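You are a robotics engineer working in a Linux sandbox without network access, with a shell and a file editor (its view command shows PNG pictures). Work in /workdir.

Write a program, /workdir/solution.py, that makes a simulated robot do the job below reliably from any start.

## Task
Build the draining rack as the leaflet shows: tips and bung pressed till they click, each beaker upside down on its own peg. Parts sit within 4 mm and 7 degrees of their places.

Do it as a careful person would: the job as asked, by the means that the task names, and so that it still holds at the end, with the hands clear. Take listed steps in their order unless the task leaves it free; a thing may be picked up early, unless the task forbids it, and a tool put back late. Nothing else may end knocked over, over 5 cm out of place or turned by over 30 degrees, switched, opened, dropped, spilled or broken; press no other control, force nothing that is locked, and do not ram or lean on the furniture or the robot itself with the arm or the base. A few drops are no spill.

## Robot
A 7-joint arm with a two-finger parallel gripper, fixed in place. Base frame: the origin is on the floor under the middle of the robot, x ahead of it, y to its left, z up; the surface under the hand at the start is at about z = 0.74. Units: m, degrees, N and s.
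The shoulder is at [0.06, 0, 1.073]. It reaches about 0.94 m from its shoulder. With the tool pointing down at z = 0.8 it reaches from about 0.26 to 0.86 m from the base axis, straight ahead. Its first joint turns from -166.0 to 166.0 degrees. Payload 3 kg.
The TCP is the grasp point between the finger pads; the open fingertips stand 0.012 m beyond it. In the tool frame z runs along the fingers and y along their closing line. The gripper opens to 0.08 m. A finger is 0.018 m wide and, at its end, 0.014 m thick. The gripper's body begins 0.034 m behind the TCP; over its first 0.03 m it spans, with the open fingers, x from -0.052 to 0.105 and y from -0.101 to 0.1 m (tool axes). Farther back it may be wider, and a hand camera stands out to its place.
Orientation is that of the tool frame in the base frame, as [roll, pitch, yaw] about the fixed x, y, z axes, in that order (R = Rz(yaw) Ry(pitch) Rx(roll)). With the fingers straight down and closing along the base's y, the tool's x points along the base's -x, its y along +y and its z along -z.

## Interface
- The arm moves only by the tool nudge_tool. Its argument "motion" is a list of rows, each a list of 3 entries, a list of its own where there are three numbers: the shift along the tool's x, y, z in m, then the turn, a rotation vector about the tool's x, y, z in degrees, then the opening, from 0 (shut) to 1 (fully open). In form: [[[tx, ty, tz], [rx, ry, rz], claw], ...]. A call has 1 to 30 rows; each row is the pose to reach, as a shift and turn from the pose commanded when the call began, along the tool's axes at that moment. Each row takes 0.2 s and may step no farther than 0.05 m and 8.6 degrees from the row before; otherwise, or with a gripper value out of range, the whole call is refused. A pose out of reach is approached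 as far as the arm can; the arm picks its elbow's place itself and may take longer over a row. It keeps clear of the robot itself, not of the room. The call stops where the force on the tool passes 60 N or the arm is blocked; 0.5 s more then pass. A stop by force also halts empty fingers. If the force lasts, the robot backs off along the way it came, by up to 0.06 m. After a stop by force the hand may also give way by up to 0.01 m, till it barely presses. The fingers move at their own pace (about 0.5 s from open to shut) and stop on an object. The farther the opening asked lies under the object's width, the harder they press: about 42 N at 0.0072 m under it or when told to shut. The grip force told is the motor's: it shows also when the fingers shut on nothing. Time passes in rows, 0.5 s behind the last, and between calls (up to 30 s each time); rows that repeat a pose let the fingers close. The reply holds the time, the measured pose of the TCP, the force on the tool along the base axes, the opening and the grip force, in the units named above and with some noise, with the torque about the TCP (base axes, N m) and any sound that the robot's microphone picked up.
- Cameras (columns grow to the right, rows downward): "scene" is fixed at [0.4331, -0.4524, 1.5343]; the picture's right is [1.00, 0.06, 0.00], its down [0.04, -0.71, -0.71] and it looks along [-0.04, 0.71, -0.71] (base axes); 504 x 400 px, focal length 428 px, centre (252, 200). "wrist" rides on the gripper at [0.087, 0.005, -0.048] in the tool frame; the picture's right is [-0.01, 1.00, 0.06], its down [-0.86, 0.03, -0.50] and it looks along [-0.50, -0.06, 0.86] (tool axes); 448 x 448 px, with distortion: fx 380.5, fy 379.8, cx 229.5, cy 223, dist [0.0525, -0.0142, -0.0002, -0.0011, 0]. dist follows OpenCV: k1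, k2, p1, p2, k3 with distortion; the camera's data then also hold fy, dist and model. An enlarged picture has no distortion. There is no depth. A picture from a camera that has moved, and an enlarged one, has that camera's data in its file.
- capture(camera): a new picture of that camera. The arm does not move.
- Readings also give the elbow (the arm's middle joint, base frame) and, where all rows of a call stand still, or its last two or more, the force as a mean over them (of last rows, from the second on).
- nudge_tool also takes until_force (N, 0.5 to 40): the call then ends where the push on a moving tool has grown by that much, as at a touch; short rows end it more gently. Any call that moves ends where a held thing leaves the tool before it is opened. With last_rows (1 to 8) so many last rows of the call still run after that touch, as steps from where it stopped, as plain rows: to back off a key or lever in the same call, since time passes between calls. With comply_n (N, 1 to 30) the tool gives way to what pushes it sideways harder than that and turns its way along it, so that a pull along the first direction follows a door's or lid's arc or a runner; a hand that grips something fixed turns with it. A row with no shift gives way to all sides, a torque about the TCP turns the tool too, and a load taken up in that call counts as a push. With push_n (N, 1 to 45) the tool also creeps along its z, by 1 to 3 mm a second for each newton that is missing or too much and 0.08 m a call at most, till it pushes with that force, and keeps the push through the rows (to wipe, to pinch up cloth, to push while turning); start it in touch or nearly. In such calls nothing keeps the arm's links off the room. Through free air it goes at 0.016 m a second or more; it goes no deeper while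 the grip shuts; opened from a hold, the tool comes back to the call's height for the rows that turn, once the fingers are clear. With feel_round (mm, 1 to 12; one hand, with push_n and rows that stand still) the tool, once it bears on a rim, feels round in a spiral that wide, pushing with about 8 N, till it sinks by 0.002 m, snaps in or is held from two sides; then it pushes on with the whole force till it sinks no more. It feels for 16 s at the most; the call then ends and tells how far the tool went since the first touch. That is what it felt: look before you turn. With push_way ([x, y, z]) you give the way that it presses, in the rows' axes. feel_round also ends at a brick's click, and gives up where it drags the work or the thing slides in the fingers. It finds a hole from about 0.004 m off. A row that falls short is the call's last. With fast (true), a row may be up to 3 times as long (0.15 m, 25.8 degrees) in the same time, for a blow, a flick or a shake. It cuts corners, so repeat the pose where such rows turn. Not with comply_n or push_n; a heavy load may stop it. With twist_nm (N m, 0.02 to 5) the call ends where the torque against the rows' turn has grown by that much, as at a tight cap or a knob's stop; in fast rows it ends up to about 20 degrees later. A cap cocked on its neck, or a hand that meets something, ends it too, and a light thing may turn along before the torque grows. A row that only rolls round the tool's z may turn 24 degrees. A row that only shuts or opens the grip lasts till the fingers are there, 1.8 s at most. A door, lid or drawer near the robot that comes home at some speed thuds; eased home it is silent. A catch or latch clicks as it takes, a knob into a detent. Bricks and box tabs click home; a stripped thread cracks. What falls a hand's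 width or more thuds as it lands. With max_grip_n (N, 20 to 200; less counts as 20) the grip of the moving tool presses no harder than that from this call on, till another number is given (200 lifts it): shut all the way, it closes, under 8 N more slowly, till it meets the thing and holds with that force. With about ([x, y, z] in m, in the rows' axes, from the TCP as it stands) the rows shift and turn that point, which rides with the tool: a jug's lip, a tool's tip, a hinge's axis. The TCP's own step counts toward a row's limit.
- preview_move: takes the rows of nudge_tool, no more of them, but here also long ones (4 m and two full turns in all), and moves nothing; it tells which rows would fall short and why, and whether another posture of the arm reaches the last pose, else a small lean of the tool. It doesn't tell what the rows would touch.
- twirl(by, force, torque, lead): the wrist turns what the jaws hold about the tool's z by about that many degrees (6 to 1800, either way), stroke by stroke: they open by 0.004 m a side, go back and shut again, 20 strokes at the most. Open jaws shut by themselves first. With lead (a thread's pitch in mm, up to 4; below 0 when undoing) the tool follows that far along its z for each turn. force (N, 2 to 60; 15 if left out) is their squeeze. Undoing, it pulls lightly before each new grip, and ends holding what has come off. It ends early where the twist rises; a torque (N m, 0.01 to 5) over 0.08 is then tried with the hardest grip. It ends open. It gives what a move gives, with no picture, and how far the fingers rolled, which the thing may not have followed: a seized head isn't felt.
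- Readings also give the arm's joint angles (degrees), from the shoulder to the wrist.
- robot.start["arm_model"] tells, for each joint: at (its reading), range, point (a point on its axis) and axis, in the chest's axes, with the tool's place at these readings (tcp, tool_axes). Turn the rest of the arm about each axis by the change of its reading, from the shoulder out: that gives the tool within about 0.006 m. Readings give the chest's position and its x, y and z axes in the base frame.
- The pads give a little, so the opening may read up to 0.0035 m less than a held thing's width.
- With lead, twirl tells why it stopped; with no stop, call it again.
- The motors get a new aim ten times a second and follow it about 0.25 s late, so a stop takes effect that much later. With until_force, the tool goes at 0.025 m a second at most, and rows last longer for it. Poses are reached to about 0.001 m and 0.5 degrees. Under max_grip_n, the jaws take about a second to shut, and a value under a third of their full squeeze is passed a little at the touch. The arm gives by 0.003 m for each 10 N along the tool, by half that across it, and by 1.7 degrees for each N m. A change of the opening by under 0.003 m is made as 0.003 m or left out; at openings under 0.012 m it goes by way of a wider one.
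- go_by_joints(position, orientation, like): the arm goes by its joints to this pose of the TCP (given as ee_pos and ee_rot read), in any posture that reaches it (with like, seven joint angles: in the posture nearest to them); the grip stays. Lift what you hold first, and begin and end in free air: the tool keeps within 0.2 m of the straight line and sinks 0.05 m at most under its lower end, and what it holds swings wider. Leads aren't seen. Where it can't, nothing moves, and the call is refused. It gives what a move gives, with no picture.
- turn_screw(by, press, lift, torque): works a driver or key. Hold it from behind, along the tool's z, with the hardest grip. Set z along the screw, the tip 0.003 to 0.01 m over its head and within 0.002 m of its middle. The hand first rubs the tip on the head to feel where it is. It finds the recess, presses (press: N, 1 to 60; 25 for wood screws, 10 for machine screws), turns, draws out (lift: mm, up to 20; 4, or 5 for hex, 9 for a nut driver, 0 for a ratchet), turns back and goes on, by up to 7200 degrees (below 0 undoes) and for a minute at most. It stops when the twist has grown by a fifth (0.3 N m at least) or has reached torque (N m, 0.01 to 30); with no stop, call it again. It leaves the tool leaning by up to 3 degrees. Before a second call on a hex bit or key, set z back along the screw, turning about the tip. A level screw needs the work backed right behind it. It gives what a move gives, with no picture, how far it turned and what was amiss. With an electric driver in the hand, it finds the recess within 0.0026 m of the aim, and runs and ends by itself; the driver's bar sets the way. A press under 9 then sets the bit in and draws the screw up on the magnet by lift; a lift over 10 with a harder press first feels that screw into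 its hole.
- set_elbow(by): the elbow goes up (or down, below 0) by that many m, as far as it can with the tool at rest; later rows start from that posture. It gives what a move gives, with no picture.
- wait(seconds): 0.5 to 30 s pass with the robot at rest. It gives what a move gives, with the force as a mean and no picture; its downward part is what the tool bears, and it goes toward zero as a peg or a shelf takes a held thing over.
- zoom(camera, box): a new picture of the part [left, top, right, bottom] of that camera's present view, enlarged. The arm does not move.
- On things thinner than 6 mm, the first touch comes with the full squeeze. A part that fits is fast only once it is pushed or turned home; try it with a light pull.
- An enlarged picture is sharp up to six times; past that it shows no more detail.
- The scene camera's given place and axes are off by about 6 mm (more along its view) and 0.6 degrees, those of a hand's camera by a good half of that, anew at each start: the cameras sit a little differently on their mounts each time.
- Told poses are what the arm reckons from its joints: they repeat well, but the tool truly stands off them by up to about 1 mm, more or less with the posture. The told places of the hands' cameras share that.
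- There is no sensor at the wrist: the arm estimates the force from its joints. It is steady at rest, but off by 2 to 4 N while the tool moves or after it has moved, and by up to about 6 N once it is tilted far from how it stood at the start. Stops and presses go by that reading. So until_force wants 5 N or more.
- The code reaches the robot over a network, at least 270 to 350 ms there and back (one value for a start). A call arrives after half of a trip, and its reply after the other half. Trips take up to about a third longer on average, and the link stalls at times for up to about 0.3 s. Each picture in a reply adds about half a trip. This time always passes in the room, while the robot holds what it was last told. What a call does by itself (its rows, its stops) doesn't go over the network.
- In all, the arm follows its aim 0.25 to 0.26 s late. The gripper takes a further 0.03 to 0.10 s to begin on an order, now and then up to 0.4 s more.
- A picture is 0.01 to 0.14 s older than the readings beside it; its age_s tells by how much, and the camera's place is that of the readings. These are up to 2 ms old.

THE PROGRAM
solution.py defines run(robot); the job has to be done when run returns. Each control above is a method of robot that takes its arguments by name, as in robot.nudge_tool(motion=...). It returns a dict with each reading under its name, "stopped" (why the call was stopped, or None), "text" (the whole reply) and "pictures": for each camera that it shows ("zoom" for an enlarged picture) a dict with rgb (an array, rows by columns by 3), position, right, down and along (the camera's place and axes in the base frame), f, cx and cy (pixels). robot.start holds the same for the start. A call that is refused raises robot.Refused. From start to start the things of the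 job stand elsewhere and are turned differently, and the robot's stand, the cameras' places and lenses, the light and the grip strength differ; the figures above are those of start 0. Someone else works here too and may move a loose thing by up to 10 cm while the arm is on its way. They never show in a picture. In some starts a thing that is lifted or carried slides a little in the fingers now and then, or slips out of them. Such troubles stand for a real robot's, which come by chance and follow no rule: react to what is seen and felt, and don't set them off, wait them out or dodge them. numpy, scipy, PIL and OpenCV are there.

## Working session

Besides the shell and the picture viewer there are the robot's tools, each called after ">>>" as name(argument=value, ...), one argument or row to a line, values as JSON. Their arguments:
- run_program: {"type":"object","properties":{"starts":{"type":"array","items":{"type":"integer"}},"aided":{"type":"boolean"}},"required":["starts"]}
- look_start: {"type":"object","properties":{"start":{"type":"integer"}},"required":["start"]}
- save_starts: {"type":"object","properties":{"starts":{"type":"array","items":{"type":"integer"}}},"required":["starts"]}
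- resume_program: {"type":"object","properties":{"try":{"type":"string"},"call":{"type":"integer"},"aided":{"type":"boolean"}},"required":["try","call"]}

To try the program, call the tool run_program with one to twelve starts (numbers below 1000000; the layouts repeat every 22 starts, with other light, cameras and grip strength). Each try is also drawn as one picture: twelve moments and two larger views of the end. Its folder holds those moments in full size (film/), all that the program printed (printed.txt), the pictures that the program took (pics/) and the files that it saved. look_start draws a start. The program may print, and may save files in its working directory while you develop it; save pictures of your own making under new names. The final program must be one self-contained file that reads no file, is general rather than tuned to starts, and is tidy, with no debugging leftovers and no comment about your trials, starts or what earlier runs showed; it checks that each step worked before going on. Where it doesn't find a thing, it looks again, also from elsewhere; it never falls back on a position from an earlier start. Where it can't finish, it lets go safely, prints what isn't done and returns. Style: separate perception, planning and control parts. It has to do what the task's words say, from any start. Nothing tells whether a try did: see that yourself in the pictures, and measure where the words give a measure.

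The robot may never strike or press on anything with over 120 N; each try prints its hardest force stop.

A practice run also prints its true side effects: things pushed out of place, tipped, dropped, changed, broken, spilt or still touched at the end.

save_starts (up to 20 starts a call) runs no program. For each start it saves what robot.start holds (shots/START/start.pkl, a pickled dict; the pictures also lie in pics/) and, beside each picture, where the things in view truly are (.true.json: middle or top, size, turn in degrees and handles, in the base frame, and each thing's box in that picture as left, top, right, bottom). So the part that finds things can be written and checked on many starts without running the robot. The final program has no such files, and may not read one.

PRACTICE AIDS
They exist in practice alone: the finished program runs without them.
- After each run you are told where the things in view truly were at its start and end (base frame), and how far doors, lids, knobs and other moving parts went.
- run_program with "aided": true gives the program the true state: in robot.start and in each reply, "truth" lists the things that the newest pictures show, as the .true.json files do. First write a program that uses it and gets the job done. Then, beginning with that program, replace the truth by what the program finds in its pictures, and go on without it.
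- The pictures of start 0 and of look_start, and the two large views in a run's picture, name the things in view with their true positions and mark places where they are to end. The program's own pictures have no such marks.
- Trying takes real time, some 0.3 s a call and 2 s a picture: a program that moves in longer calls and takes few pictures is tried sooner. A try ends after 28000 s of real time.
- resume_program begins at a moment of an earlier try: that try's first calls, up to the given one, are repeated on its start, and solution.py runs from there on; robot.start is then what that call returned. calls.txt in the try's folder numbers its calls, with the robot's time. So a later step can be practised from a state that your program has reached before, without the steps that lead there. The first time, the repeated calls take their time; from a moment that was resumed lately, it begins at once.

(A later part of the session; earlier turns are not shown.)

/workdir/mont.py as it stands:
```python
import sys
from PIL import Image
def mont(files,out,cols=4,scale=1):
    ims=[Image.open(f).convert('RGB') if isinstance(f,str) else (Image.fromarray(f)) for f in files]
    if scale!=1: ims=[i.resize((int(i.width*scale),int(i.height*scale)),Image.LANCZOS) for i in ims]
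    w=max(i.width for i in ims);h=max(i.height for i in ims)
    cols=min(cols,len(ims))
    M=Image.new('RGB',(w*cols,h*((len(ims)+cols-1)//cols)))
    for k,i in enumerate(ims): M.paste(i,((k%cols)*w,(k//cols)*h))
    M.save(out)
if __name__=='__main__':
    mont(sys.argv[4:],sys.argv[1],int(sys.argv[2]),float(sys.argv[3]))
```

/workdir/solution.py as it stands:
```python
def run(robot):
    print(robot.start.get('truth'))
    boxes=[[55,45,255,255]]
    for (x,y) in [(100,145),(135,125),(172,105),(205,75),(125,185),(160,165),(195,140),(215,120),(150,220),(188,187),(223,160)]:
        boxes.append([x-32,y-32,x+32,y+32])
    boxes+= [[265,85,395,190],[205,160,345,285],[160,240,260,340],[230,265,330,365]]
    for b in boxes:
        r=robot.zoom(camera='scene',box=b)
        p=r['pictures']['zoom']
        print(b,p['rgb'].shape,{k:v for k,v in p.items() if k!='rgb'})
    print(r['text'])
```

View /workdir/pics/a.png

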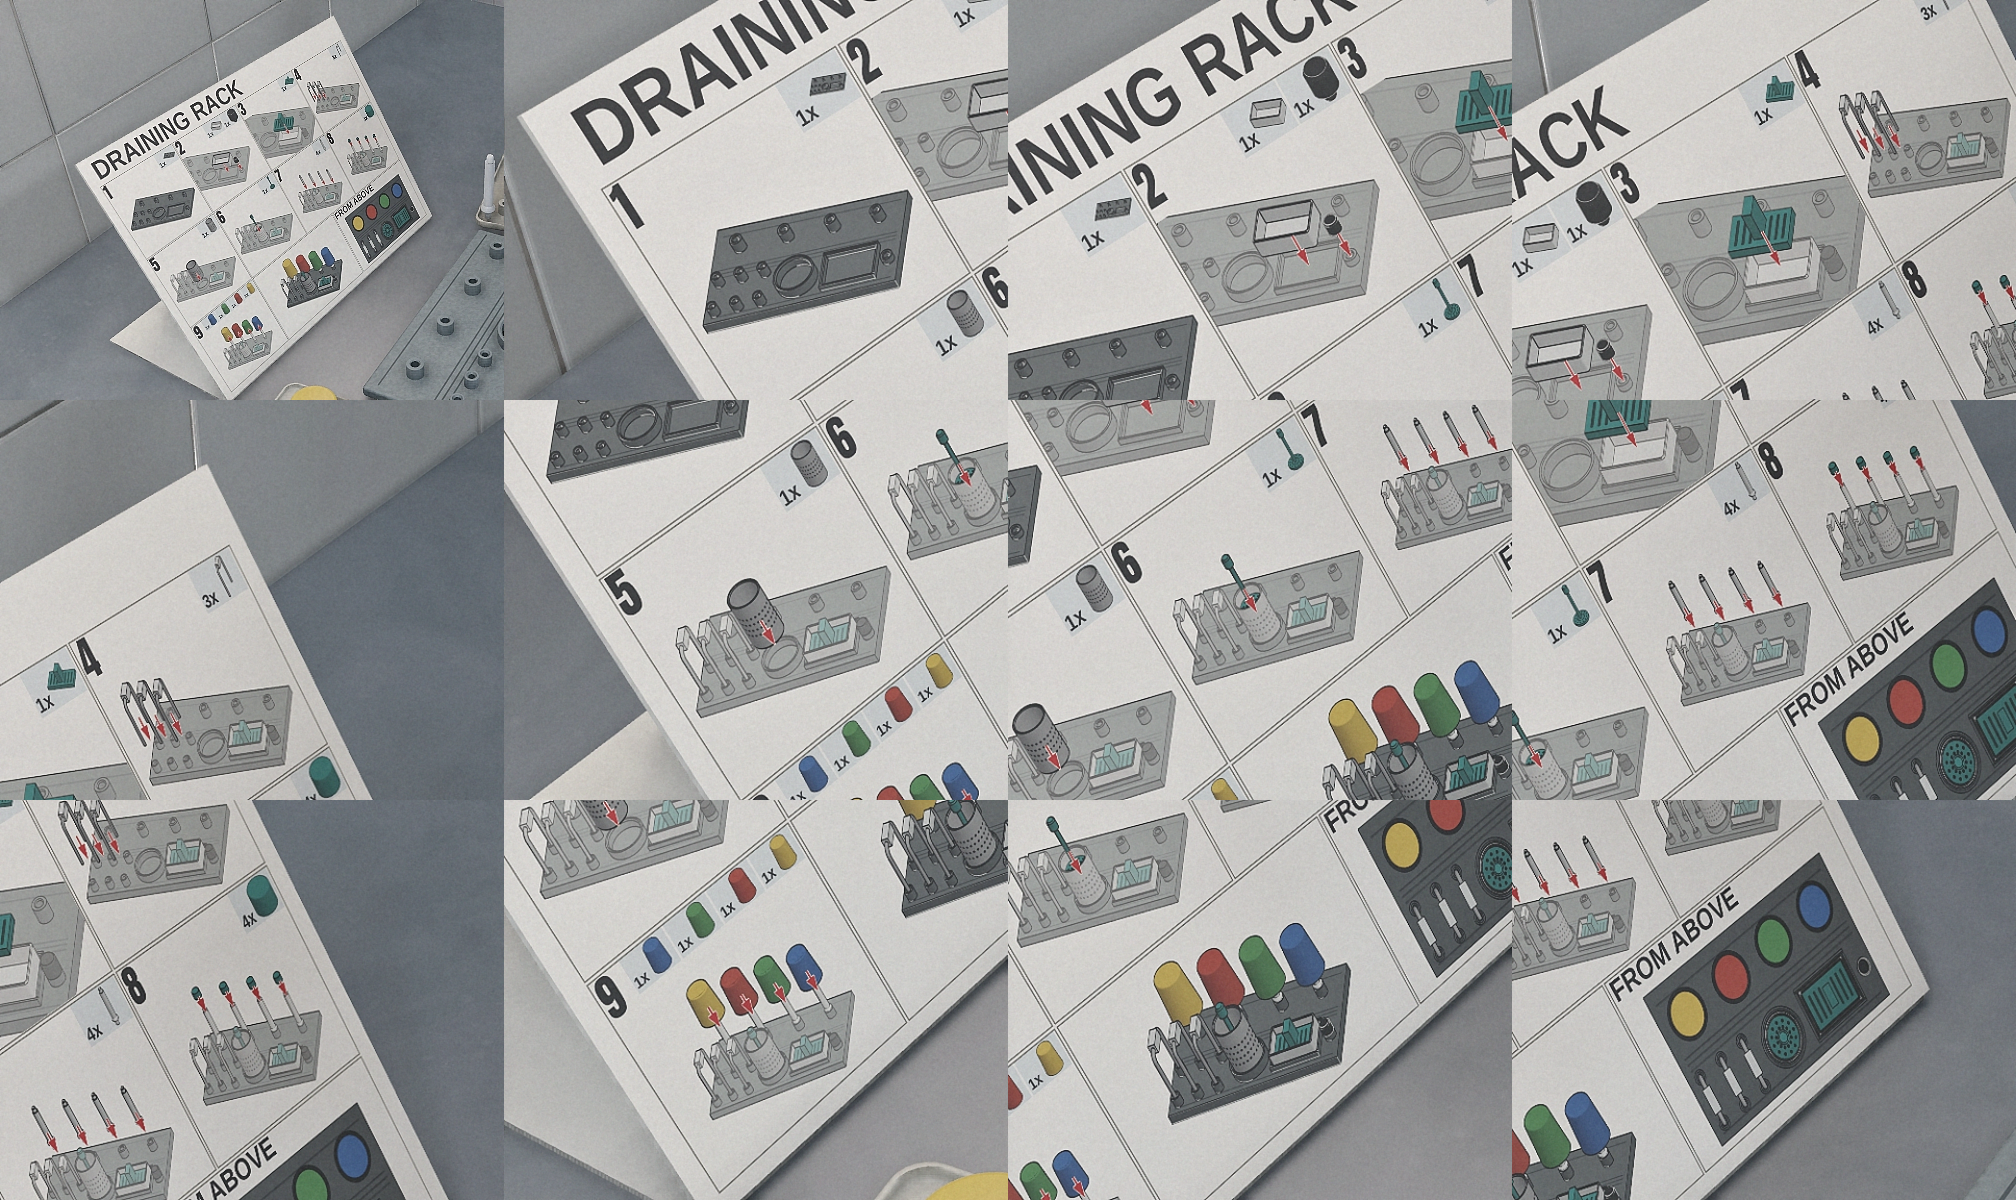

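View /workdir/pics/b.png

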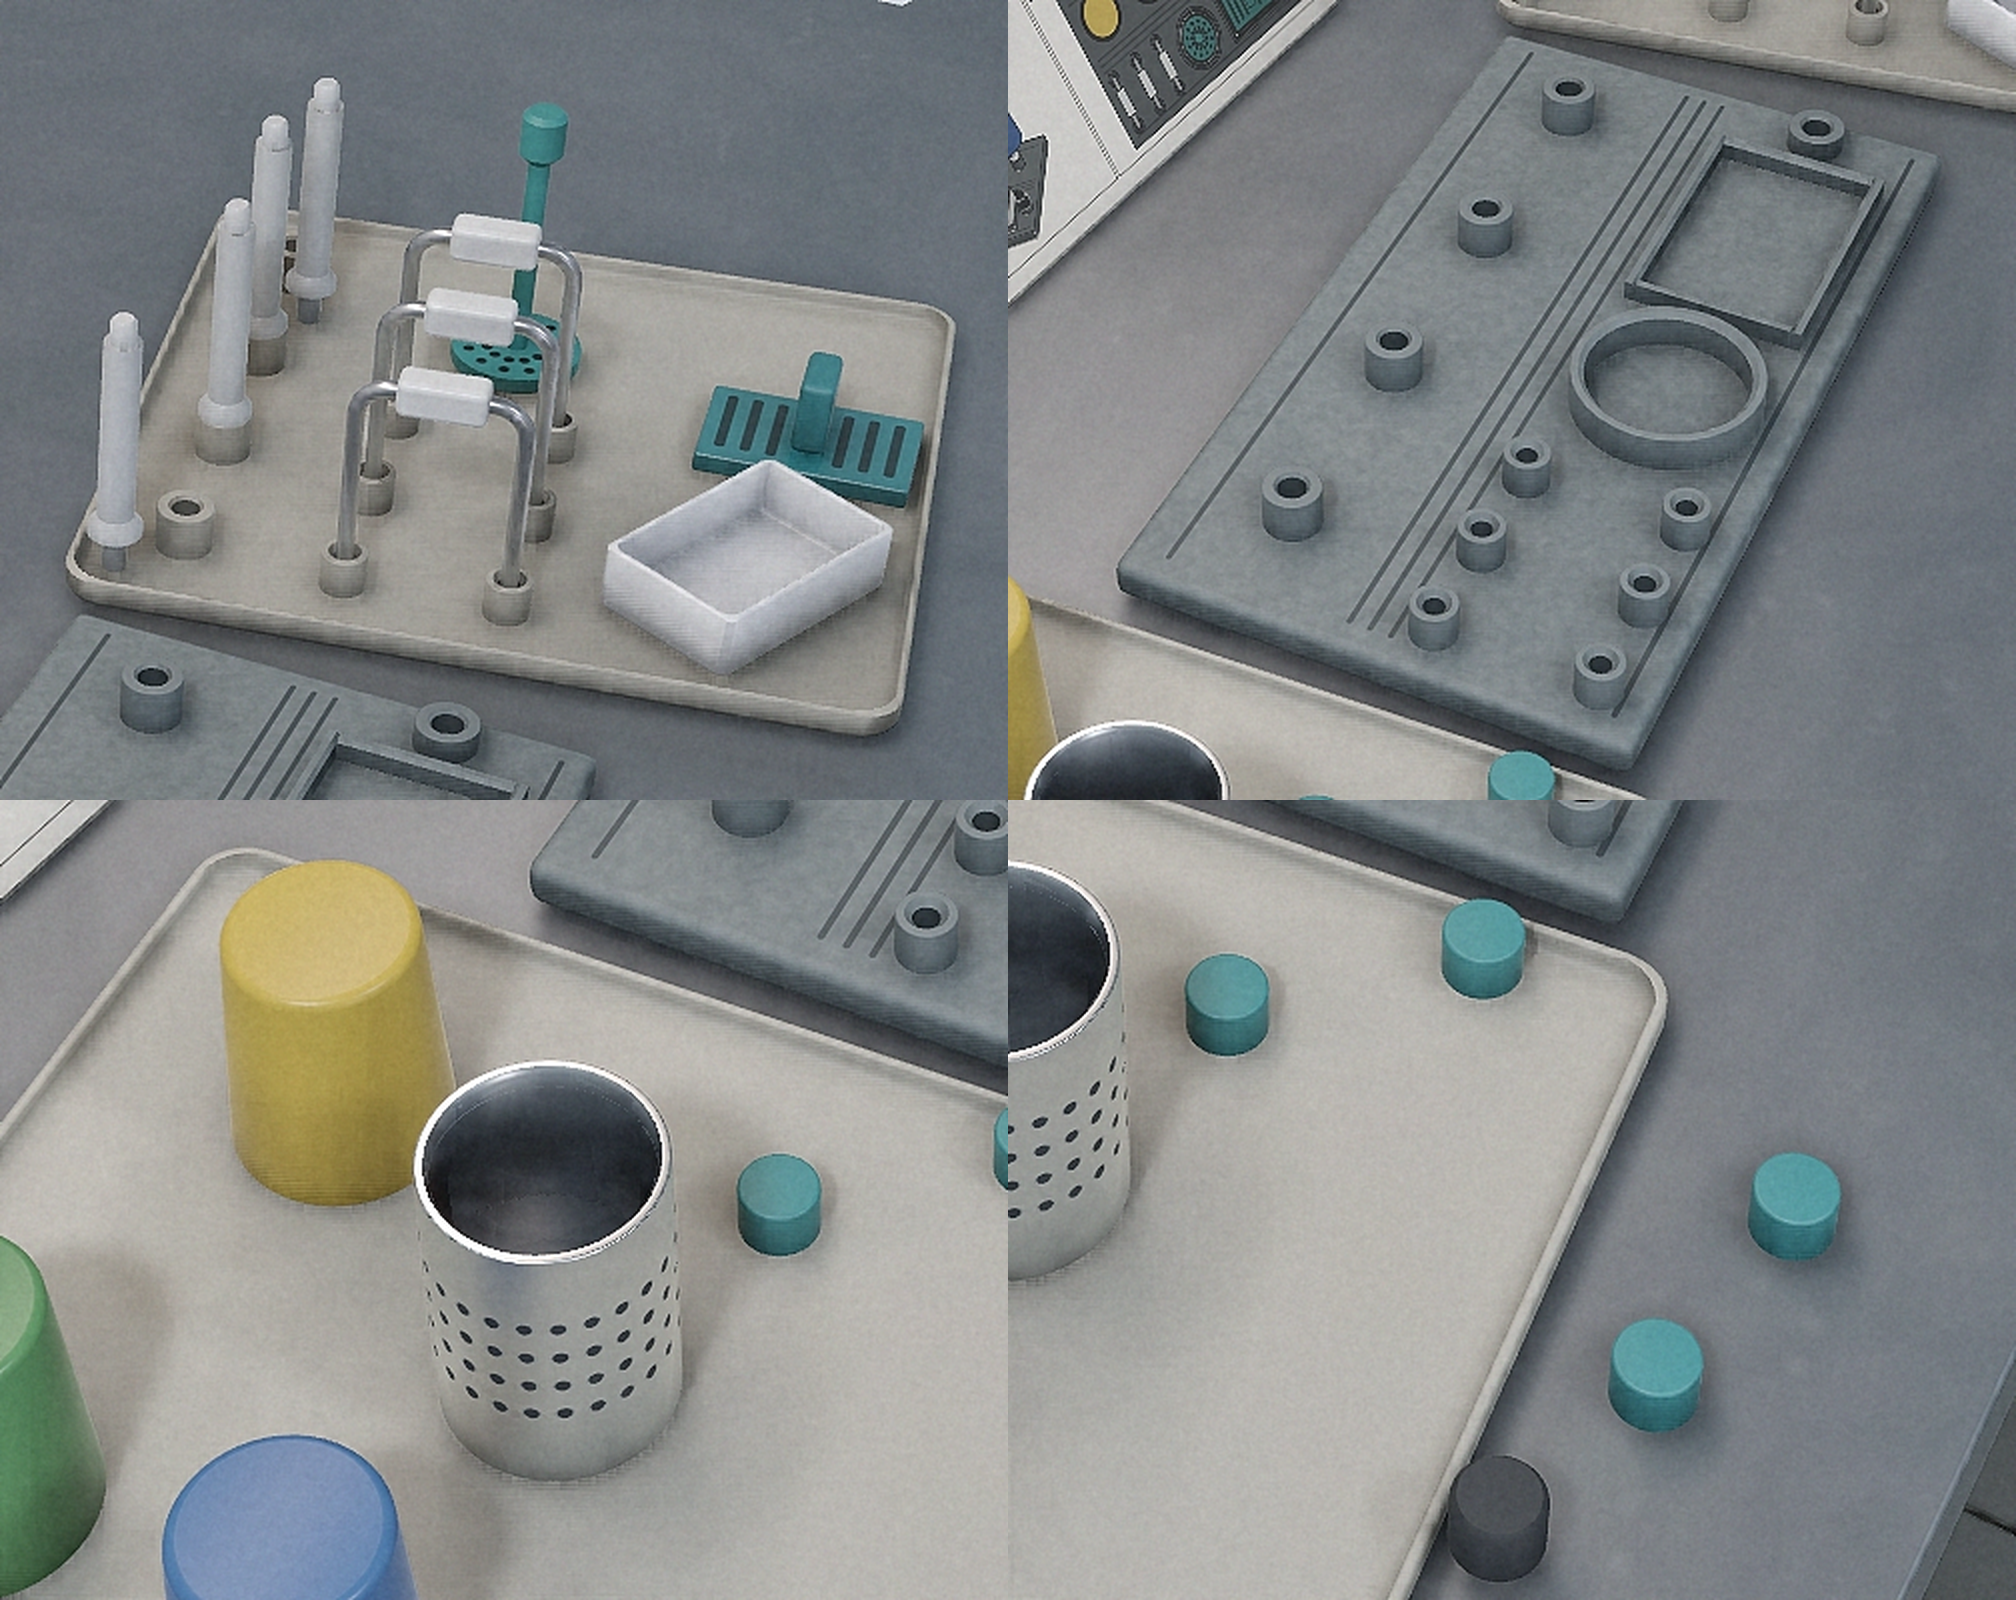

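```bash
cd /workdir; cat runs/002_start4/calls.txt | head -5; python3 - <<'E'
import json,pickle,numpy as np
names=set()
for s in range(20):
    d=pickle.load(open(f'shots/{s}/start.pkl','rb'))
    T=json.load(open(f'shots/{s}/pics/000_scene.true.json'))['things']
    T2=json.load(open(f'shots/{s}/pics/000_wrist.true.json'))['things']
    for t in T+T2: names.add(t['name'])
    g=lambda n:[t for t in T if t['name']==n]
    b=g('rack base')[0]
    print(s,'ee',d['ee_pos'],d['ee_rot'][2],'base',b['centre'],b['size'],b['yaw'],b['foot_top_z'], 'sh',d['chest position'][2])
    print('    ',*[(n[-6:],[int(x*1000) for x in g(n)[0]['size']]) for n in ['plate hoop','cup peg','red beaker','chopstick pot','pot insert','sponge dish','dish grate'] if g(n)])
    print('     tilt',[t['tilt'] for t in g('plate hoop')],[t['tilt'] for t in g('cup peg')],'rmax %.3f rmin %.3f'%(max(np.hypot(t['centre'][0]-.06,t['centre'][1]) for t in T),min(np.hypot(t['centre'][0]-.06,t['centre'][1]) for t in T)), 'az',[round(f(np.degrees(np.arctan2(t['centre'][1],t['centre'][0]-.06)) for t in T)) for f in (min,max)])
print(names)
E
```

```text
1 0.2 s zoom
2 0.6 s zoom
3 1.1 s zoom
4 1.6 s zoom
5 2.0 s zoom
0 ee [0.1156, 0.539, 1.0041] -179.9 base [0.451, 0.34, 0.756] [0.319, 0.179, 0.032] -46.0 [0.74, 0.772] sh 1.0729
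     ('e hoop', [12, 63, 92]) ('up peg', [19, 19, 99]) ('beaker', [56, 56, 68]) ('ck pot', [56, 56, 80]) ('insert', [47, 47, 103]) ('e dish', [84, 56, 24]) (' grate', [75, 47, 36])
     tilt [5, 5, 5] [0, 0, 0, 0] rmax 0.866 rmin 0.447 az [-8, 75]
1 ee [0.2998, 0.389, 1.0346] -179.8 base [0.467, 0.45, 0.753] [0.308, 0.173, 0.031] -49.0 [0.738, 0.768] sh 1.0729
     ('e hoop', [12, 60, 88]) ('up peg', [18, 18, 95]) ('beaker', [54, 54, 65]) ('ck pot', [54, 54, 77]) ('insert', [46, 46, 99]) ('e dish', [81, 54, 23]) (' grate', [72, 45, 35])
     tilt [5, 5, 5] [0, 0, 0, 0] rmax 0.868 rmin 0.504 az [7, 78]
2 ee [0.3252, 0.4388, 0.9823] -180.0 base [0.561, 0.234, 0.746] [0.319, 0.18, 0.032] -165.0 [0.73, 0.762] sh 1.0729
     ('e hoop', [12, 63, 92]) ('up peg', [19, 19, 99]) ('beaker', [56, 56, 68]) ('ck pot', [56, 56, 80]) ('insert', [48, 48, 103]) ('e dish', [84, 56, 24]) (' grate', [75, 47, 36])
     tilt [5, 5, 5] [0, 0, 0, 0] rmax 0.887 rmin 0.515 az [-25, 59]
3 ee [0.3794, -0.3023, 1.0304] -179.9 base [0.538, -0.036, 0.763] [0.3, 0.169, 0.03] -100.0 [0.748, 0.778] sh 1.073
     ('e hoop', [11, 59, 86]) ('up peg', [18, 18, 93]) ('beaker', [52, 52, 64]) ('ck pot', [52, 52, 75]) ('insert', [45, 45, 97]) ('e dish', [79, 52, 22]) (' grate', [70, 44, 34])
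     tilt [5, 5, 5] [0, 0, 0, 0] rmax 0.803 rmin 0.473 az [-52, 34]
4 ee [0.4056, -0.0906, 1.057] 179.9 base [0.535, 0.122, 0.762] [0.33, 0.186, 0.033] -87.0 [0.746, 0.779] sh 1.0731
     ('e hoop', [12, 65, 95]) ('up peg', [20, 20, 102]) ('beaker', [58, 58, 70]) ('ck pot', [58, 58, 83]) ('insert', [49, 49, 106]) ('e dish', [87, 58, 25]) (' grate', [77, 49, 37])
     tilt [5, 5, 5] [0, 0, 0, 0] rmax 0.871 rmin 0.418 az [-34, 48]
5 ee [0.1698, 0.5064, 0.9779] 180.0 base [0.548, 0.336, 0.751] [0.319, 0.18, 0.032] -51.0 [0.735, 0.767] sh 1.073
     ('e hoop', [12, 63, 92]) ('up peg', [19, 19, 99]) ('beaker', [56, 56, 68]) ('ck pot', [56, 56, 80]) ('insert', [48, 48, 103]) ('e dish', [84, 56, 24]) (' grate', [75, 47, 36])
     tilt [5, 5, 5] [0, 0, 0, 0] rmax 0.878 rmin 0.510 az [-5, 72]
6 ee [0.453, 0.3006, 1.0185] 179.9 base [0.458, 0.292, 0.753] [0.307, 0.173, 0.031] -159.0 [0.738, 0.769] sh 1.0732
     ('e hoop', [12, 60, 88]) ('up peg', [18, 18, 95]) ('beaker', [54, 54, 65]) ('ck pot', [54, 54, 77]) ('insert', [46, 46, 99]) ('e dish', [81, 54, 23]) (' grate', [72, 45, 35])
     tilt [4, 4, 4] [0, 0, 0, 0] rmax 0.821 rmin 0.494 az [-5, 85]
7 ee [0.5036, -0.0257, 1.0207] -180.0 base [0.464, 0.18, 0.764] [0.306, 0.172, 0.031] -92.0 [0.749, 0.78] sh 1.073
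     ('e hoop', [11, 60, 88]) ('up peg', [18, 18, 95]) ('beaker', [54, 54, 65]) ('ck pot', [54, 54, 76]) ('insert', [45, 45, 98]) ('e dish', [80, 54, 23]) (' grate', [72, 45, 34])
     tilt [5, 5, 5] [0, 0, 0, 0] rmax 0.834 rmin 0.388 az [-31, 69]
8 ee [0.4015, 0.1633, 1.0357] 179.9 base [0.558, 0.265, 0.747] [0.302, 0.17, 0.03] -88.0 [0.731, 0.762] sh 1.0729
     ('e hoop', [11, 59, 87]) ('up peg', [18, 18, 93]) ('beaker', [53, 53, 64]) ('ck pot', [53, 53, 75]) ('insert', [45, 45, 97]) ('e dish', [79, 53, 23]) (' grate', [71, 44, 34])
     tilt [9, 9, 9] [0, 0, 0, 0] rmax 0.820 rmin 0.424 az [-16, 61]
9 ee [0.3283, 0.358, 1.088] 179.9 base [0.417, 0.346, 0.754] [0.33, 0.186, 0.033] -39.0 [0.737, 0.77] sh 1.073
     ('e hoop', [12, 65, 95]) ('up peg', [20, 20, 102]) ('beaker', [58, 58, 70]) ('ck pot', [58, 58, 83]) ('insert', [49, 49, 106]) ('e dish', [87, 58, 25]) (' grate', [77, 49, 37])
     tilt [5, 5, 5] [0, 0, 0, 0] rmax 0.808 rmin 0.497 az [2, 89]
10 ee [0.0686, 0.4722, 1.0685] -180.0 base [0.369, 0.474, 0.765] [0.33, 0.186, 0.033] -44.0 [0.748, 0.781] sh 1.0728
     ('e hoop', [12, 65, 95]) ('up peg', [20, 20, 102]) ('beaker', [58, 58, 70]) ('ck pot', [58, 58, 83]) ('insert', [49, 49, 106]) ('e dish', [87, 58, 25]) (' grate', [77, 49, 37])
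     tilt [4, 4, 5] [0, 0, 0, 0] rmax 0.804 rmin 0.487 az [15, 88]
11 ee [0.4227, 0.2384, 0.9868] 180.0 base [0.323, 0.466, 0.753] [0.3, 0.169, 0.03] 53.0 [0.738, 0.768] sh 1.0732
     ('e hoop', [11, 59, 86]) ('up peg', [18, 18, 93]) ('beaker', [52, 52, 64]) ('ck pot', [52, 52, 75]) ('insert', [45, 45, 97]) ('e dish', [79, 52, 22]) (' grate', [70, 44, 34])
     tilt [5, 5, 5] [0, 0, 0, 0] rmax 0.808 rmin 0.535 az [23, 93]
12 ee [0.0552, 0.4275, 1.0828] -179.8 base [0.505, 0.377, 0.756] [0.312, 0.176, 0.031] -55.0 [0.74, 0.771] sh 1.073
     ('e hoop', [12, 61, 90]) ('up peg', [19, 19, 97]) ('beaker', [55, 55, 66]) ('ck pot', [55, 55, 78]) ('insert', [46, 46, 101]) ('e dish', [82, 55, 23]) (' grate', [73, 46, 35])
     tilt [4, 4, 4] [0, 0, 0, 0] rmax 0.825 rmin 0.537 az [-6, 74]
13 ee [0.3466, 0.4145, 1.0766] 179.9 base [0.461, 0.398, 0.761] [0.33, 0.186, 0.033] -135.0 [0.745, 0.778] sh 1.073
     ('e hoop', [12, 65, 95]) ('up peg', [20, 20, 102]) ('beaker', [58, 58, 70]) ('ck pot', [58, 58, 83]) ('insert', [49, 49, 106]) ('e dish', [87, 58, 25]) (' grate', [77, 49, 37])
     tilt [4, 4, 4] [0, 0, 0, 0] rmax 0.826 rmin 0.536 az [4, 77]
14 ee [0.5401, 0.0577, 1.0388] 180.0 base [0.483, 0.301, 0.747] [0.33, 0.186, 0.033] -146.0 [0.73, 0.763] sh 1.0729
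     ('e hoop', [12, 65, 95]) ('up peg', [20, 20, 102]) ('beaker', [58, 58, 70]) ('ck pot', [58, 58, 83]) ('insert', [49, 49, 106]) ('e dish', [87, 58, 25]) (' grate', [77, 49, 37])
     tilt [5, 5, 5] [0, 0, 0, 0] rmax 0.889 rmin 0.519 az [0, 68]
15 ee [0.3723, 0.1316, 1.0737] 180.0 base [0.486, 0.328, 0.766] [0.33, 0.186, 0.033] -129.0 [0.75, 0.783] sh 1.0728
     ('e hoop', [12, 65, 95]) ('up peg', [20, 20, 102]) ('beaker', [58, 58, 70]) ('ck pot', [58, 58, 83]) ('insert', [49, 49, 106]) ('e dish', [87, 58, 25]) (' grate', [77, 49, 37])
     tilt [4, 4, 4] [0, 0, 0, 0] rmax 0.770 rmin 0.535 az [-2, 80]
16 ee [0.1992, 0.4266, 1.0399] 180.0 base [0.541, 0.149, 0.763] [0.326, 0.183, 0.033] -92.0 [0.747, 0.78] sh 1.0729
     ('e hoop', [12, 64, 94]) ('up peg', [19, 19, 101]) ('beaker', [57, 57, 69]) ('ck pot', [57, 57, 82]) ('insert', [49, 49, 105]) ('e dish', [86, 57, 24]) (' grate', [76, 48, 37])
     tilt [4, 5, 5] [0, 0, 0, 0] rmax 0.835 rmin 0.410 az [-29, 63]
17 ee [0.3383, 0.3476, 1.0773] -179.9 base [0.466, 0.316, 0.751] [0.322, 0.181, 0.032] 124.0 [0.735, 0.768] sh 1.0731
     ('e hoop', [12, 63, 93]) ('up peg', [19, 19, 100]) ('beaker', [56, 56, 68]) ('ck pot', [56, 56, 81]) ('insert', [48, 48, 104]) ('e dish', [85, 56, 24]) (' grate', [76, 47, 36])
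     tilt [5, 5, 5] [0, 0, 0, 0] rmax 0.894 rmin 0.514 az [-8, 71]
18 ee [0.4564, 0.0284, 1.0206] -180.0 base [0.59, 0.216, 0.765] [0.307, 0.173, 0.031] -68.0 [0.75, 0.781] sh 1.0731
     ('e hoop', [12, 60, 88]) ('up peg', [18, 18, 95]) ('beaker', [54, 54, 65]) ('ck pot', [54, 54, 77]) ('insert', [46, 46, 99]) ('e dish', [81, 54, 23]) (' grate', [72, 45, 35])
     tilt [4, 5, 5] [0, 0, 0, 0] rmax 0.806 rmin 0.532 az [-20, 66]
19 ee [0.5056, 0.1496, 0.975] 180.0 base [0.564, -0.089, 0.748] [0.306, 0.172, 0.031] -95.0 [0.733, 0.763] sh 1.0731
     ('e hoop', [11, 60, 88]) ('up peg', [18, 18, 95]) ('beaker', [54, 54, 65]) ('ck pot', [54, 54, 77]) ('insert', [46, 46, 99]) ('e dish', [80, 54, 23]) (' grate', [72, 45, 34])
     tilt [5, 5, 5] [0, 0, 0, 0] rmax 0.730 rmin 0.482 az [-53, 28]
{'sponge dish', 'rack base', 'yellow beaker', 'cup peg', 'pot insert', 'green beaker', 'dish grate', 'blue beaker', 'chopstick pot', 'red beaker', 'plate hoop'}
```

View /workdir/runs/002_start4/film.png

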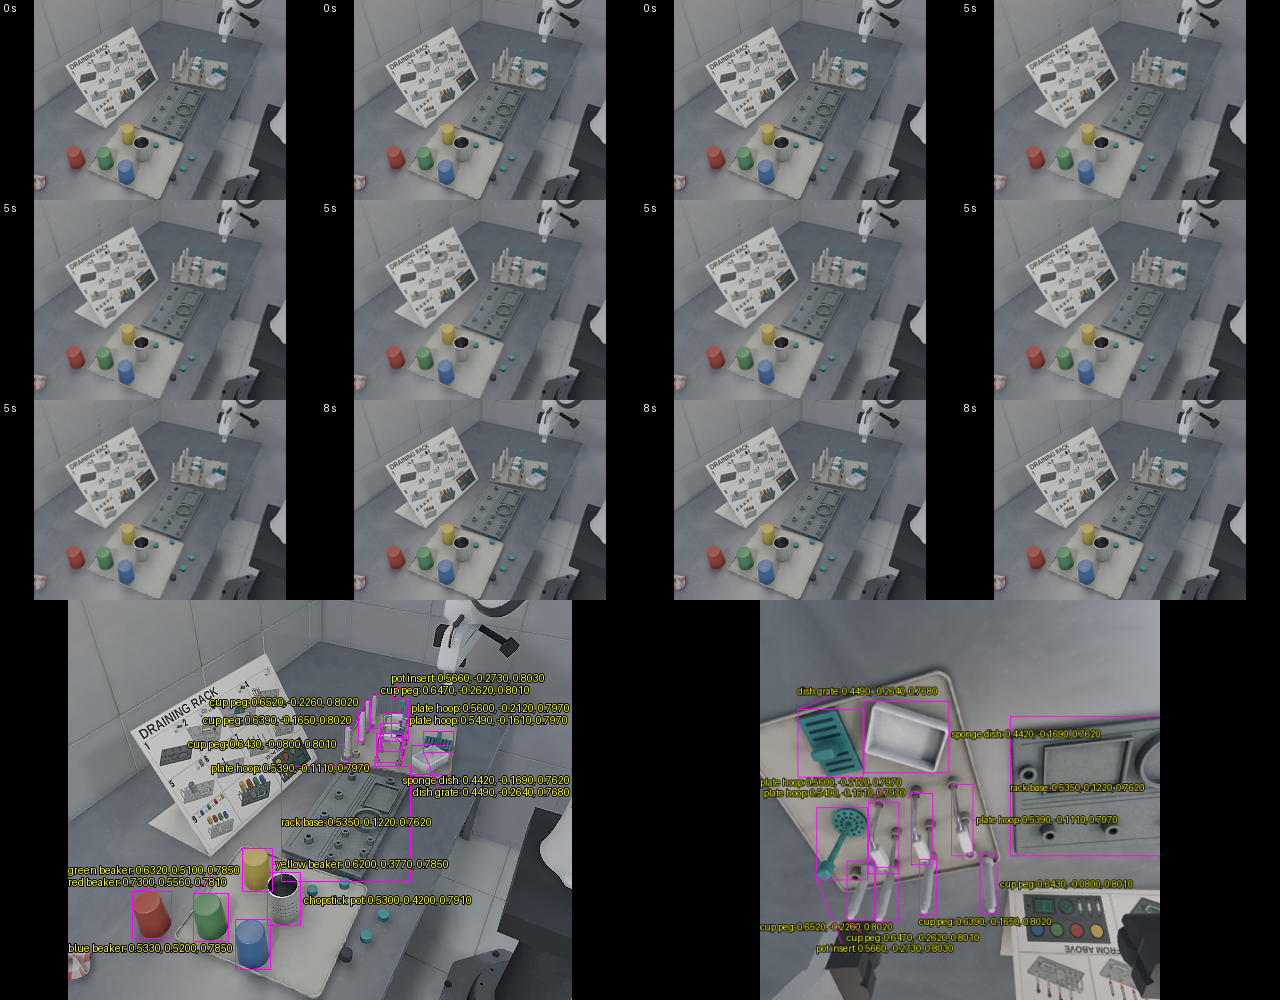

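```bash
cd /workdir; cat > probe_lib.py <<'E'
import numpy as np, time, pickle
from scipy.spatial.transform import Rotation as Rot
def Rz(a): return Rot.from_euler('z',a,degrees=True).as_matrix()
def Ry(a): return Rot.from_euler('y',a,degrees=True).as_matrix()
def Rx(a): return Rot.from_euler('x',a,degrees=True).as_matrix()
DOWN=np.diag([-1.,1,-1])
def tool(yaw,pitch=0,roll=0): return Rz(yaw)@DOWN@Ry(pitch)@Rx(roll)
class A:
    def __init__(s,robot):
        s.r=robot; s.take(robot.start); s.claw=1.0
        c=robot.start['pictures']['wrist']
        s.cp=s.R.T@(c['position']-s.p); s.ca=s.R.T@c['along']
    def take(s,r):
        s.last=r; s.p=np.array(r['ee_pos']); s.R=Rot.from_euler('xyz',r['ee_rot'],degrees=True).as_matrix()
    def go(s,p,R=None,claw=None,step=0.04,hold=0,**kw):
        R=s.R if R is None else R
        if claw is not None: s.claw=claw
        while True:
            d=s.R.T@(np.array(p)-s.p); w=Rot.from_matrix(s.R.T@R).as_rotvec(degrees=True)
            n=int(max(np.linalg.norm(d)/step,np.linalg.norm(w)/8))+1
            rows=[[list(d*k/n),list(w*k/n),s.claw] for k in range(1,n+1)]
            rows+=rows[-1:]*hold
            t=time.time()
            s.take(s.r.nudge_tool(motion=rows[:30],**kw))
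            print('go',n,'rt %.2f'%(time.time()-t),'t',s.last['time_s'],'err',np.round((s.p-p)*1000,1),np.round(Rot.from_matrix(R.T@s.R).as_rotvec(degrees=True),2),s.last['stopped'],s.last['force'],s.last['joint angles'],s.last['grip_width'])
            if len(rows)<=30 or s.last['stopped']: return s.last
    def view(s,tgt,dist,yaw,pitch=0,roll=0):
        R=tool(yaw,pitch,roll)
        s.go(np.array(tgt)-R@(s.ca*dist+s.cp),R)
E
cat probe_lib.py > solution.py; cat >> solution.py <<'E'
def run(robot):
    a=A(robot)
    T=robot.start['truth']
    print(type(T),T if not isinstance(T,list) else T[:1])
    g=lambda n:[np.array(t['centre']) for t in T if t['name']==n]
    b=g('rack base')[0]
    a.view(b,0.42,10,30)
    print(a.last['text']); print({k:type(v) for k,v in a.last.items()}); print(list(a.last['pictures']))
    t=time.time(); r=robot.capture(camera='wrist'); print('cap',time.time()-t,r['text'],list(r))
    a.view(b,0.36,10,0); robot.capture(camera='wrist')
    h=g('plate hoop')[1]+[0,-0.02,-0.03]
    a.view(h,0.42,-10,30); robot.capture(camera='wrist')
    r=robot.zoom(camera='wrist',box=[112,112,336,336]); print({k:v for k,v in r['pictures']['zoom'].items() if k!='rgb'})
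    a.view(h,0.40,-10,0); robot.capture(camera='wrist')
    h=g('chopstick pot')[0]
    a.view(h,0.45,30,30); robot.capture(camera='wrist')
    a.view(h,0.40,30,0); robot.capture(camera='wrist')
    c=robot.start['pictures']['scene']
    az=np.degrees(np.arctan2(c['along'][1],c['along'][0]))
    P=np.array([0.48,0.33,1.0])
    for yaw,pitch,roll in [(az,0,0),(az+90,0,0),(az+180,0,0),(az+180,40,0),(az+90,0,40),(az+90,0,-40),(az,-40,0)]:
        R=tool(yaw,pitch,roll); a.go(P,R)
        q=a.p-a.R[:,2]*0.06-c['position']; u=c['cx']+c['f']*(q@c['right'])/(q@c['along']); v=c['cy']+c['f']*(q@c['down'])/(q@c['along'])
        robot.zoom(camera='scene',box=[u-100,v-80,u+100,v+80])
        print('POSE',a.last['ee_pos'],a.last['ee_rot'])
E
```

```text
(no output)
```

>>> run_program(
  starts=[4],
  aided=true,
)

```text
start 4: the program ran to its end; ended at 47 s after 27 calls; force stops 0; side effects: none; picture: runs/003_start4/film.png
truly, at the start (base frame, m): rack base middle [0.535, 0.122, 0.762], turned -87.0 degrees; plate hoop middle [0.539, -0.111, 0.797], turned -78.0 degrees; plate hoop middle [0.549, -0.161, 0.797], turned -78.0 degrees; plate hoop middle [0.56, -0.212, 0.797], turned -78.0 degrees; cup peg middle [0.643, -0.08, 0.801], turned -116.0 degrees; yellow beaker middle [0.62, 0.377, 0.785], turned 139.0 degrees; cup peg middle [0.639, -0.165, 0.802], turned -78.0 degrees; red beaker middle [0.73, 0.556, 0.781], turned 161.0 degrees; cup peg middle [0.652, -0.226, 0.802], turned -78.0 degrees; green beaker middle [0.632, 0.51, 0.785], turned -46.0 degrees; cup peg middle [0.647, -0.262, 0.801], turned -179.0 degrees; blue beaker middle [0.533, 0.52, 0.785], turned -64.0 degrees; chopstick pot middle [0.53, 0.42, 0.791], turned 164.0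 degrees; pot insert middle [0.566, -0.273, 0.803], turned 66.0 degrees; sponge dish middle [0.442, -0.169, 0.762], turned -112.0 degrees; dish grate middle [0.449, -0.264, 0.768], turned 9.0 degrees
truly, at the end (base frame, m): rack base middle [0.535, 0.122, 0.762], turned -87.0 degrees; plate hoop middle [0.539, -0.111, 0.797], turned -78.0 degrees; plate hoop middle [0.549, -0.161, 0.797], turned -78.0 degrees; plate hoop middle [0.56, -0.212, 0.797], turned -78.0 degrees; cup peg middle [0.643, -0.08, 0.801], turned -116.0 degrees; yellow beaker middle [0.62, 0.377, 0.785], turned 139.0 degrees; cup peg middle [0.639, -0.165, 0.802], turned -78.0 degrees; red beaker middle [0.73, 0.556, 0.781], turned 161.0 degrees; cup peg middle [0.652, -0.226, 0.802], turned -78.0 degrees; green beaker middle [0.632, 0.51, 0.785], turned -46.0 degrees; cup peg middle [0.647, -0.262, 0.801], turned -179.0 degrees; blue beaker middle [0.533, 0.52, 0.785], turned -64.0 degrees; chopstick pot middle [0.53, 0.42, 0.791], turned 164.0 degrees; pot insert middle [0.566, -0.273, 0.803], turned 66.0 degrees; sponge dish middle [0.442, -0.169, 0.762], turned -112.0 degrees; dish grate middle [0.449, -0.264, 0.768], turned 9.0 degrees
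ss 'float'>, 'joint angles': <class 'list'>, 'elbow': <class 'list'>, "joints allow a turn about the tool's z of": <class 'list'>, 'chest position': <class 'list'>, 'chest axes': <class 'list'>, 'truth': <class 'list'>, 'pictures': <class 'dict'>}
[]
cap 0.5532169342041016 taken ['stopped', 'text', 'taken', 'truth', 'pictures']
go 4 rt 0.82 t 4.6 err [-0.9 -0.  -0.4] [-0.1 -0.   0.2] None [2.7, 0.3, -1.7] [2.6, -24.8, 17.0, 151.9, 9.1, 52.2, 2.7] 0.08
go 9 rt 1.57 t 8.4 err [1.2 2.2 1.8] [ 0.1  0.  -0. ] None [-0.5, 2.0, 0.3] [-14.6, 19.9, -0.6, 84.8, -2.6, 105.1, -5.3] 0.08
{'position': array([ 0.5384, -0.15  ,  1.1876]), 'right': array([ 0.2243,  0.9724, -0.0638]), 'down': array([ 0.9741, -0.222 ,  0.0419]), 'along': array([ 0.0266, -0.0715, -0.997 ]), 'f': 703.0, 'cx': 206.9, 'cy': 220.9, 'age_s': 0.102}
go 5 rt 0.82 t 11.2 err [-0.7 -0.8 -1.2] [ 0.   0.1 -0.1] None [1.4, 0.4, -1.4] [-16.2, -26.3, -3.1, 148.0, -1.6, 58.3, -8.2] 0.08
go 16 rt 2.13 t 16.3 err [ -7.4 -38.5  -8.1] [-0.66 -1.68  2.63] None [0.3, 1.7, -0.3] [31.4, 51.8, 26.7, 28.3, -11.9, 129.3, 20.9] 0.08
go 4 rt 1.14 t 19.3 err [0.3 0.4 0.7] [ 0.3 -0.2  0. ] None [-0.2, -0.6, -1.8] [10.4, -7.1, 36.4, 123.9, 4.4, 61.7, 14.6] 0.08
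go 12 rt 1.39 t 23.0 err [-0.5 -0.3 -0.9] [0.2  0.2  0.02] None [0.4, 1.1, -0.6] [4.8, 3.1, 33.5, 126.6, -1.9, 51.0, 101.1] 0.08
POSE [0.4795, 0.3297, 0.9991] [-179.8, -0.2, 118.4]
go 12 rt 1.61 t 27.5 err [-0.8 -0.5  0.1] [-0.2  -0.    0.22] None [0.3, 1.0, -1.0] [3.3, 2.8, 35.1, 126.8, -1.8, 50.9, 11.2] 0.08
POSE [0.4792, 0.3295, 1.0001] [179.8, 0.0, -151.8]
go 12 rt 1.37 t 31.3 err [ 0.9  0.  -0.3] [-0.1   0.2  -0.48] None [0.7, 0.0, -2.4] [1.6, 3.3, 36.8, 126.4, -2.8, 51.1, -78.8] 0.08
POSE [0.4809, 0.33, 0.9997] [179.9, -0.2, -61.1]
go 5 rt 0.82 t 33.6 err [ 0.2 -0.9  0.5] [-0.04  0.1   0.4 ] None [-0.4, 1.2, -1.1] [15.4, 13.4, 36.6, 116.7, -45.3, 77.7, -45.2] 0.08
POSE [0.4802, 0.3291, 1.0005] [-179.7, -40.1, -62.1]
go 12 rt 1.36 t 37.3 err [-0.4  1.1 -0.3] [ 0.1  -0.13  0.01] None [1.1, 0.2, -0.2] [21.9, 12.6, 29.8, 116.7, -43.9, 76.6, 43.6] 0.08
POSE [0.4796, 0.3311, 0.9997] [-139.9, 0.1, -151.5]
go 11 rt 1.29 t 40.8 err [-0.1 -1.  -0.4] [-0.4   0.04 -0.2 ] None [1.6, 0.4, 1.0] [1.7, 5.4, 25.9, 127.1, 46.1, 58.8, -29.7] 0.08
POSE [0.4799, 0.329, 0.9996] [139.6, 0.1, -151.4]
go 15 rt 2.17 t 46.1 err [-0.2  0.2  0.2] [ 0.24 -0.3   0.4 ] None [-0.6, 2.0, -1.2] [-56.3, -61.0, 92.6, 118.7, 23.1, 66.1, 85.9] 0.08
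POSE [0.4798, 0.3302, 1.0002] [179.9, 40.3, 117.9]
```

```bash
cd /workdir; d=$(ls -d runs/* | tail -1); cat $d/printed.txt; ls $d/pics/*.png
```

```text
<class 'list'> [{'name': 'rack base', 'centre': [0.535, 0.122, 0.762], 'size': [0.33, 0.186, 0.033], 'yaw': -87.0, 'tilt': 0, 'foot_top_z': [0.746, 0.779]}]
go 8 rt 1.02 t 2.3 err [0.3 0.4 0.1] [ 0.1  -0.1  -0.17] None [1.7, 1.3, 0.9] [1.1, 15.9, 17.4, 92.5, -0.3, 101.8, 8.9] 0.08
time_s: 2.3
ee_pos: [0.5634, 0.1588, 1.0942]
ee_rot: [180.0, -29.9, -169.8]
force: [1.7, 1.3, 0.9]
wrist_torque: [-0.12, 0.16, 0.0]
grip_width: 0.08
finger_force: 0.1
joint angles: [1.1, 15.9, 17.4, 92.5, -0.3, 101.8, 8.9]
elbow: [0.2221, 0.0279, 1.3551]
joints allow a turn about the tool's z of: [110.0, -270.0]
chest position: [0.0, 0.0001, 1.0731]
chest axes: [[1.0, 0.0, -0.0001], [0.0, 1.0, 0.0], [0.0001, 0.0, 1.0]]
{'stopped': <class 'NoneType'>, 'text': <class 'str'>, 'time_s': <class 'float'>, 'ee_pos': <class 'list'>, 'ee_rot': <class 'list'>, 'force': <class 'list'>, 'wrist_torque': <class 'list'>, 'grip_width': <class 'float'>, 'finger_force': <class 'float'>, 'joint angles': <class 'list'>, 'elbow': <class 'list'>, "joints allow a turn about the tool's z of": <class 'list'>, 'chest position': <class 'list'>, 'chest axes': <class 'list'>, 'truth': <class 'list'>, 'pictures': <class 'dict'>}
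[]
cap 0.5532169342041016 taken ['stopped', 'text', 'taken', 'truth', 'pictures']
go 4 rt 0.82 t 4.6 err [-0.9 -0.  -0.4] [-0.1 -0.   0.2] None [2.7, 0.3, -1.7] [2.6, -24.8, 17.0, 151.9, 9.1, 52.2, 2.7] 0.08
go 9 rt 1.57 t 8.4 err [1.2 2.2 1.8] [ 0.1  0.  -0. ] None [-0.5, 2.0, 0.3] [-14.6, 19.9, -0.6, 84.8, -2.6, 105.1, -5.3] 0.08
{'position': array([ 0.5384, -0.15  ,  1.1876]), 'right': array([ 0.2243,  0.9724, -0.0638]), 'down': array([ 0.9741, -0.222 ,  0.0419]), 'along': array([ 0.0266, -0.0715, -0.997 ]), 'f': 703.0, 'cx': 206.9, 'cy': 220.9, 'age_s': 0.102}
go 5 rt 0.82 t 11.2 err [-0.7 -0.8 -1.2] [ 0.   0.1 -0.1] None [1.4, 0.4, -1.4] [-16.2, -26.3, -3.1, 148.0, -1.6, 58.3, -8.2] 0.08
go 16 rt 2.13 t 16.3 err [ -7.4 -38.5  -8.1] [-0.66 -1.68  2.63] None [0.3, 1.7, -0.3] [31.4, 51.8, 26.7, 28.3, -11.9, 129.3, 20.9] 0.08
go 4 rt 1.14 t 19.3 err [0.3 0.4 0.7] [ 0.3 -0.2  0. ] None [-0.2, -0.6, -1.8] [10.4, -7.1, 36.4, 123.9, 4.4, 61.7, 14.6] 0.08
go 12 rt 1.39 t 23.0 err [-0.5 -0.3 -0.9] [0.2  0.2  0.02] None [0.4, 1.1, -0.6] [4.8, 3.1, 33.5, 126.6, -1.9, 51.0, 101.1] 0.08
POSE [0.4795, 0.3297, 0.9991] [-179.8, -0.2, 118.4]
go 12 rt 1.61 t 27.5 err [-0.8 -0.5  0.1] [-0.2  -0.    0.22] None [0.3, 1.0, -1.0] [3.3, 2.8, 35.1, 126.8, -1.8, 50.9, 11.2] 0.08
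POSE [0.4792, 0.3295, 1.0001] [179.8, 0.0, -151.8]
go 12 rt 1.37 t 31.3 err [ 0.9  0.  -0.3] [-0.1   0.2  -0.48] None [0.7, 0.0, -2.4] [1.6, 3.3, 36.8, 126.4, -2.8, 51.1, -78.8] 0.08
POSE [0.4809, 0.33, 0.9997] [179.9, -0.2, -61.1]
go 5 rt 0.82 t 33.6 err [ 0.2 -0.9  0.5] [-0.04  0.1   0.4 ] None [-0.4, 1.2, -1.1] [15.4, 13.4, 36.6, 116.7, -45.3, 77.7, -45.2] 0.08
POSE [0.4802, 0.3291, 1.0005] [-179.7, -40.1, -62.1]
go 12 rt 1.36 t 37.3 err [-0.4  1.1 -0.3] [ 0.1  -0.13  0.01] None [1.1, 0.2, -0.2] [21.9, 12.6, 29.8, 116.7, -43.9, 76.6, 43.6] 0.08
POSE [0.4796, 0.3311, 0.9997] [-139.9, 0.1, -151.5]
go 11 rt 1.29 t 40.8 err [-0.1 -1.  -0.4] [-0.4   0.04 -0.2 ] None [1.6, 0.4, 1.0] [1.7, 5.4, 25.9, 127.1, 46.1, 58.8, -29.7] 0.08
POSE [0.4799, 0.329, 0.9996] [139.6, 0.1, -151.4]
go 15 rt 2.17 t 46.1 err [-0.2  0.2  0.2] [ 0.24 -0.3   0.4 ] None [-0.6, 2.0, -1.2] [-56.3, -61.0, 92.6, 118.7, 23.1, 66.1, 85.9] 0.08
POSE [0.4798, 0.3302, 1.0002] [179.9, 40.3, 117.9]
runs/003_start4/pics/000_scene.png
runs/003_start4/pics/000_wrist.png
runs/003_start4/pics/002_wrist.png
runs/003_start4/pics/004_wrist.png
runs/003_start4/pics/007_wrist.png
runs/003_start4/pics/008_zoom.png
runs/003_start4/pics/010_wrist.png
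runs/003_start4/pics/013_wrist.png
runs/003_start4/pics/015_wrist.png
runs/003_start4/pics/018_zoom.png
runs/003_start4/pics/020_zoom.png
runs/003_start4/pics/023_zoom.png
runs/003_start4/pics/025_zoom.png
runs/003_start4/pics/028_zoom.png
runs/003_start4/pics/030_zoom.png
runs/003_start4/pics/033_zoom.png
```

```bash
cd /workdir; d=runs/003_start4/pics; python3 mont.py pics/a.png 3 1.4 $d/002_wrist.png $d/004_wrist.png $d/007_wrist.png $d/008_zoom.png $d/010_wrist.png $d/015_wrist.png;  python3 mont.py pics/b.png 4 1 $d/018_zoom.png $d/02*zoom.png $d/03*zoom.png; cat $d/007_wrist.json
```

```text
{"position": [0.5384, -0.1499, 1.1876], "right": [0.2242, 0.9724, -0.0639], "down": [0.9742, -0.2219, 0.0419], "along": [0.0266, -0.0716, -0.997], "f": 350.1, "cx": 215.4, "cy": 222.7, "fy": 350.0, "dist": [0.0438, 0.0006, -0.0018, 0.0002, 0], "model": "radial", "age_s": 0.098}
```

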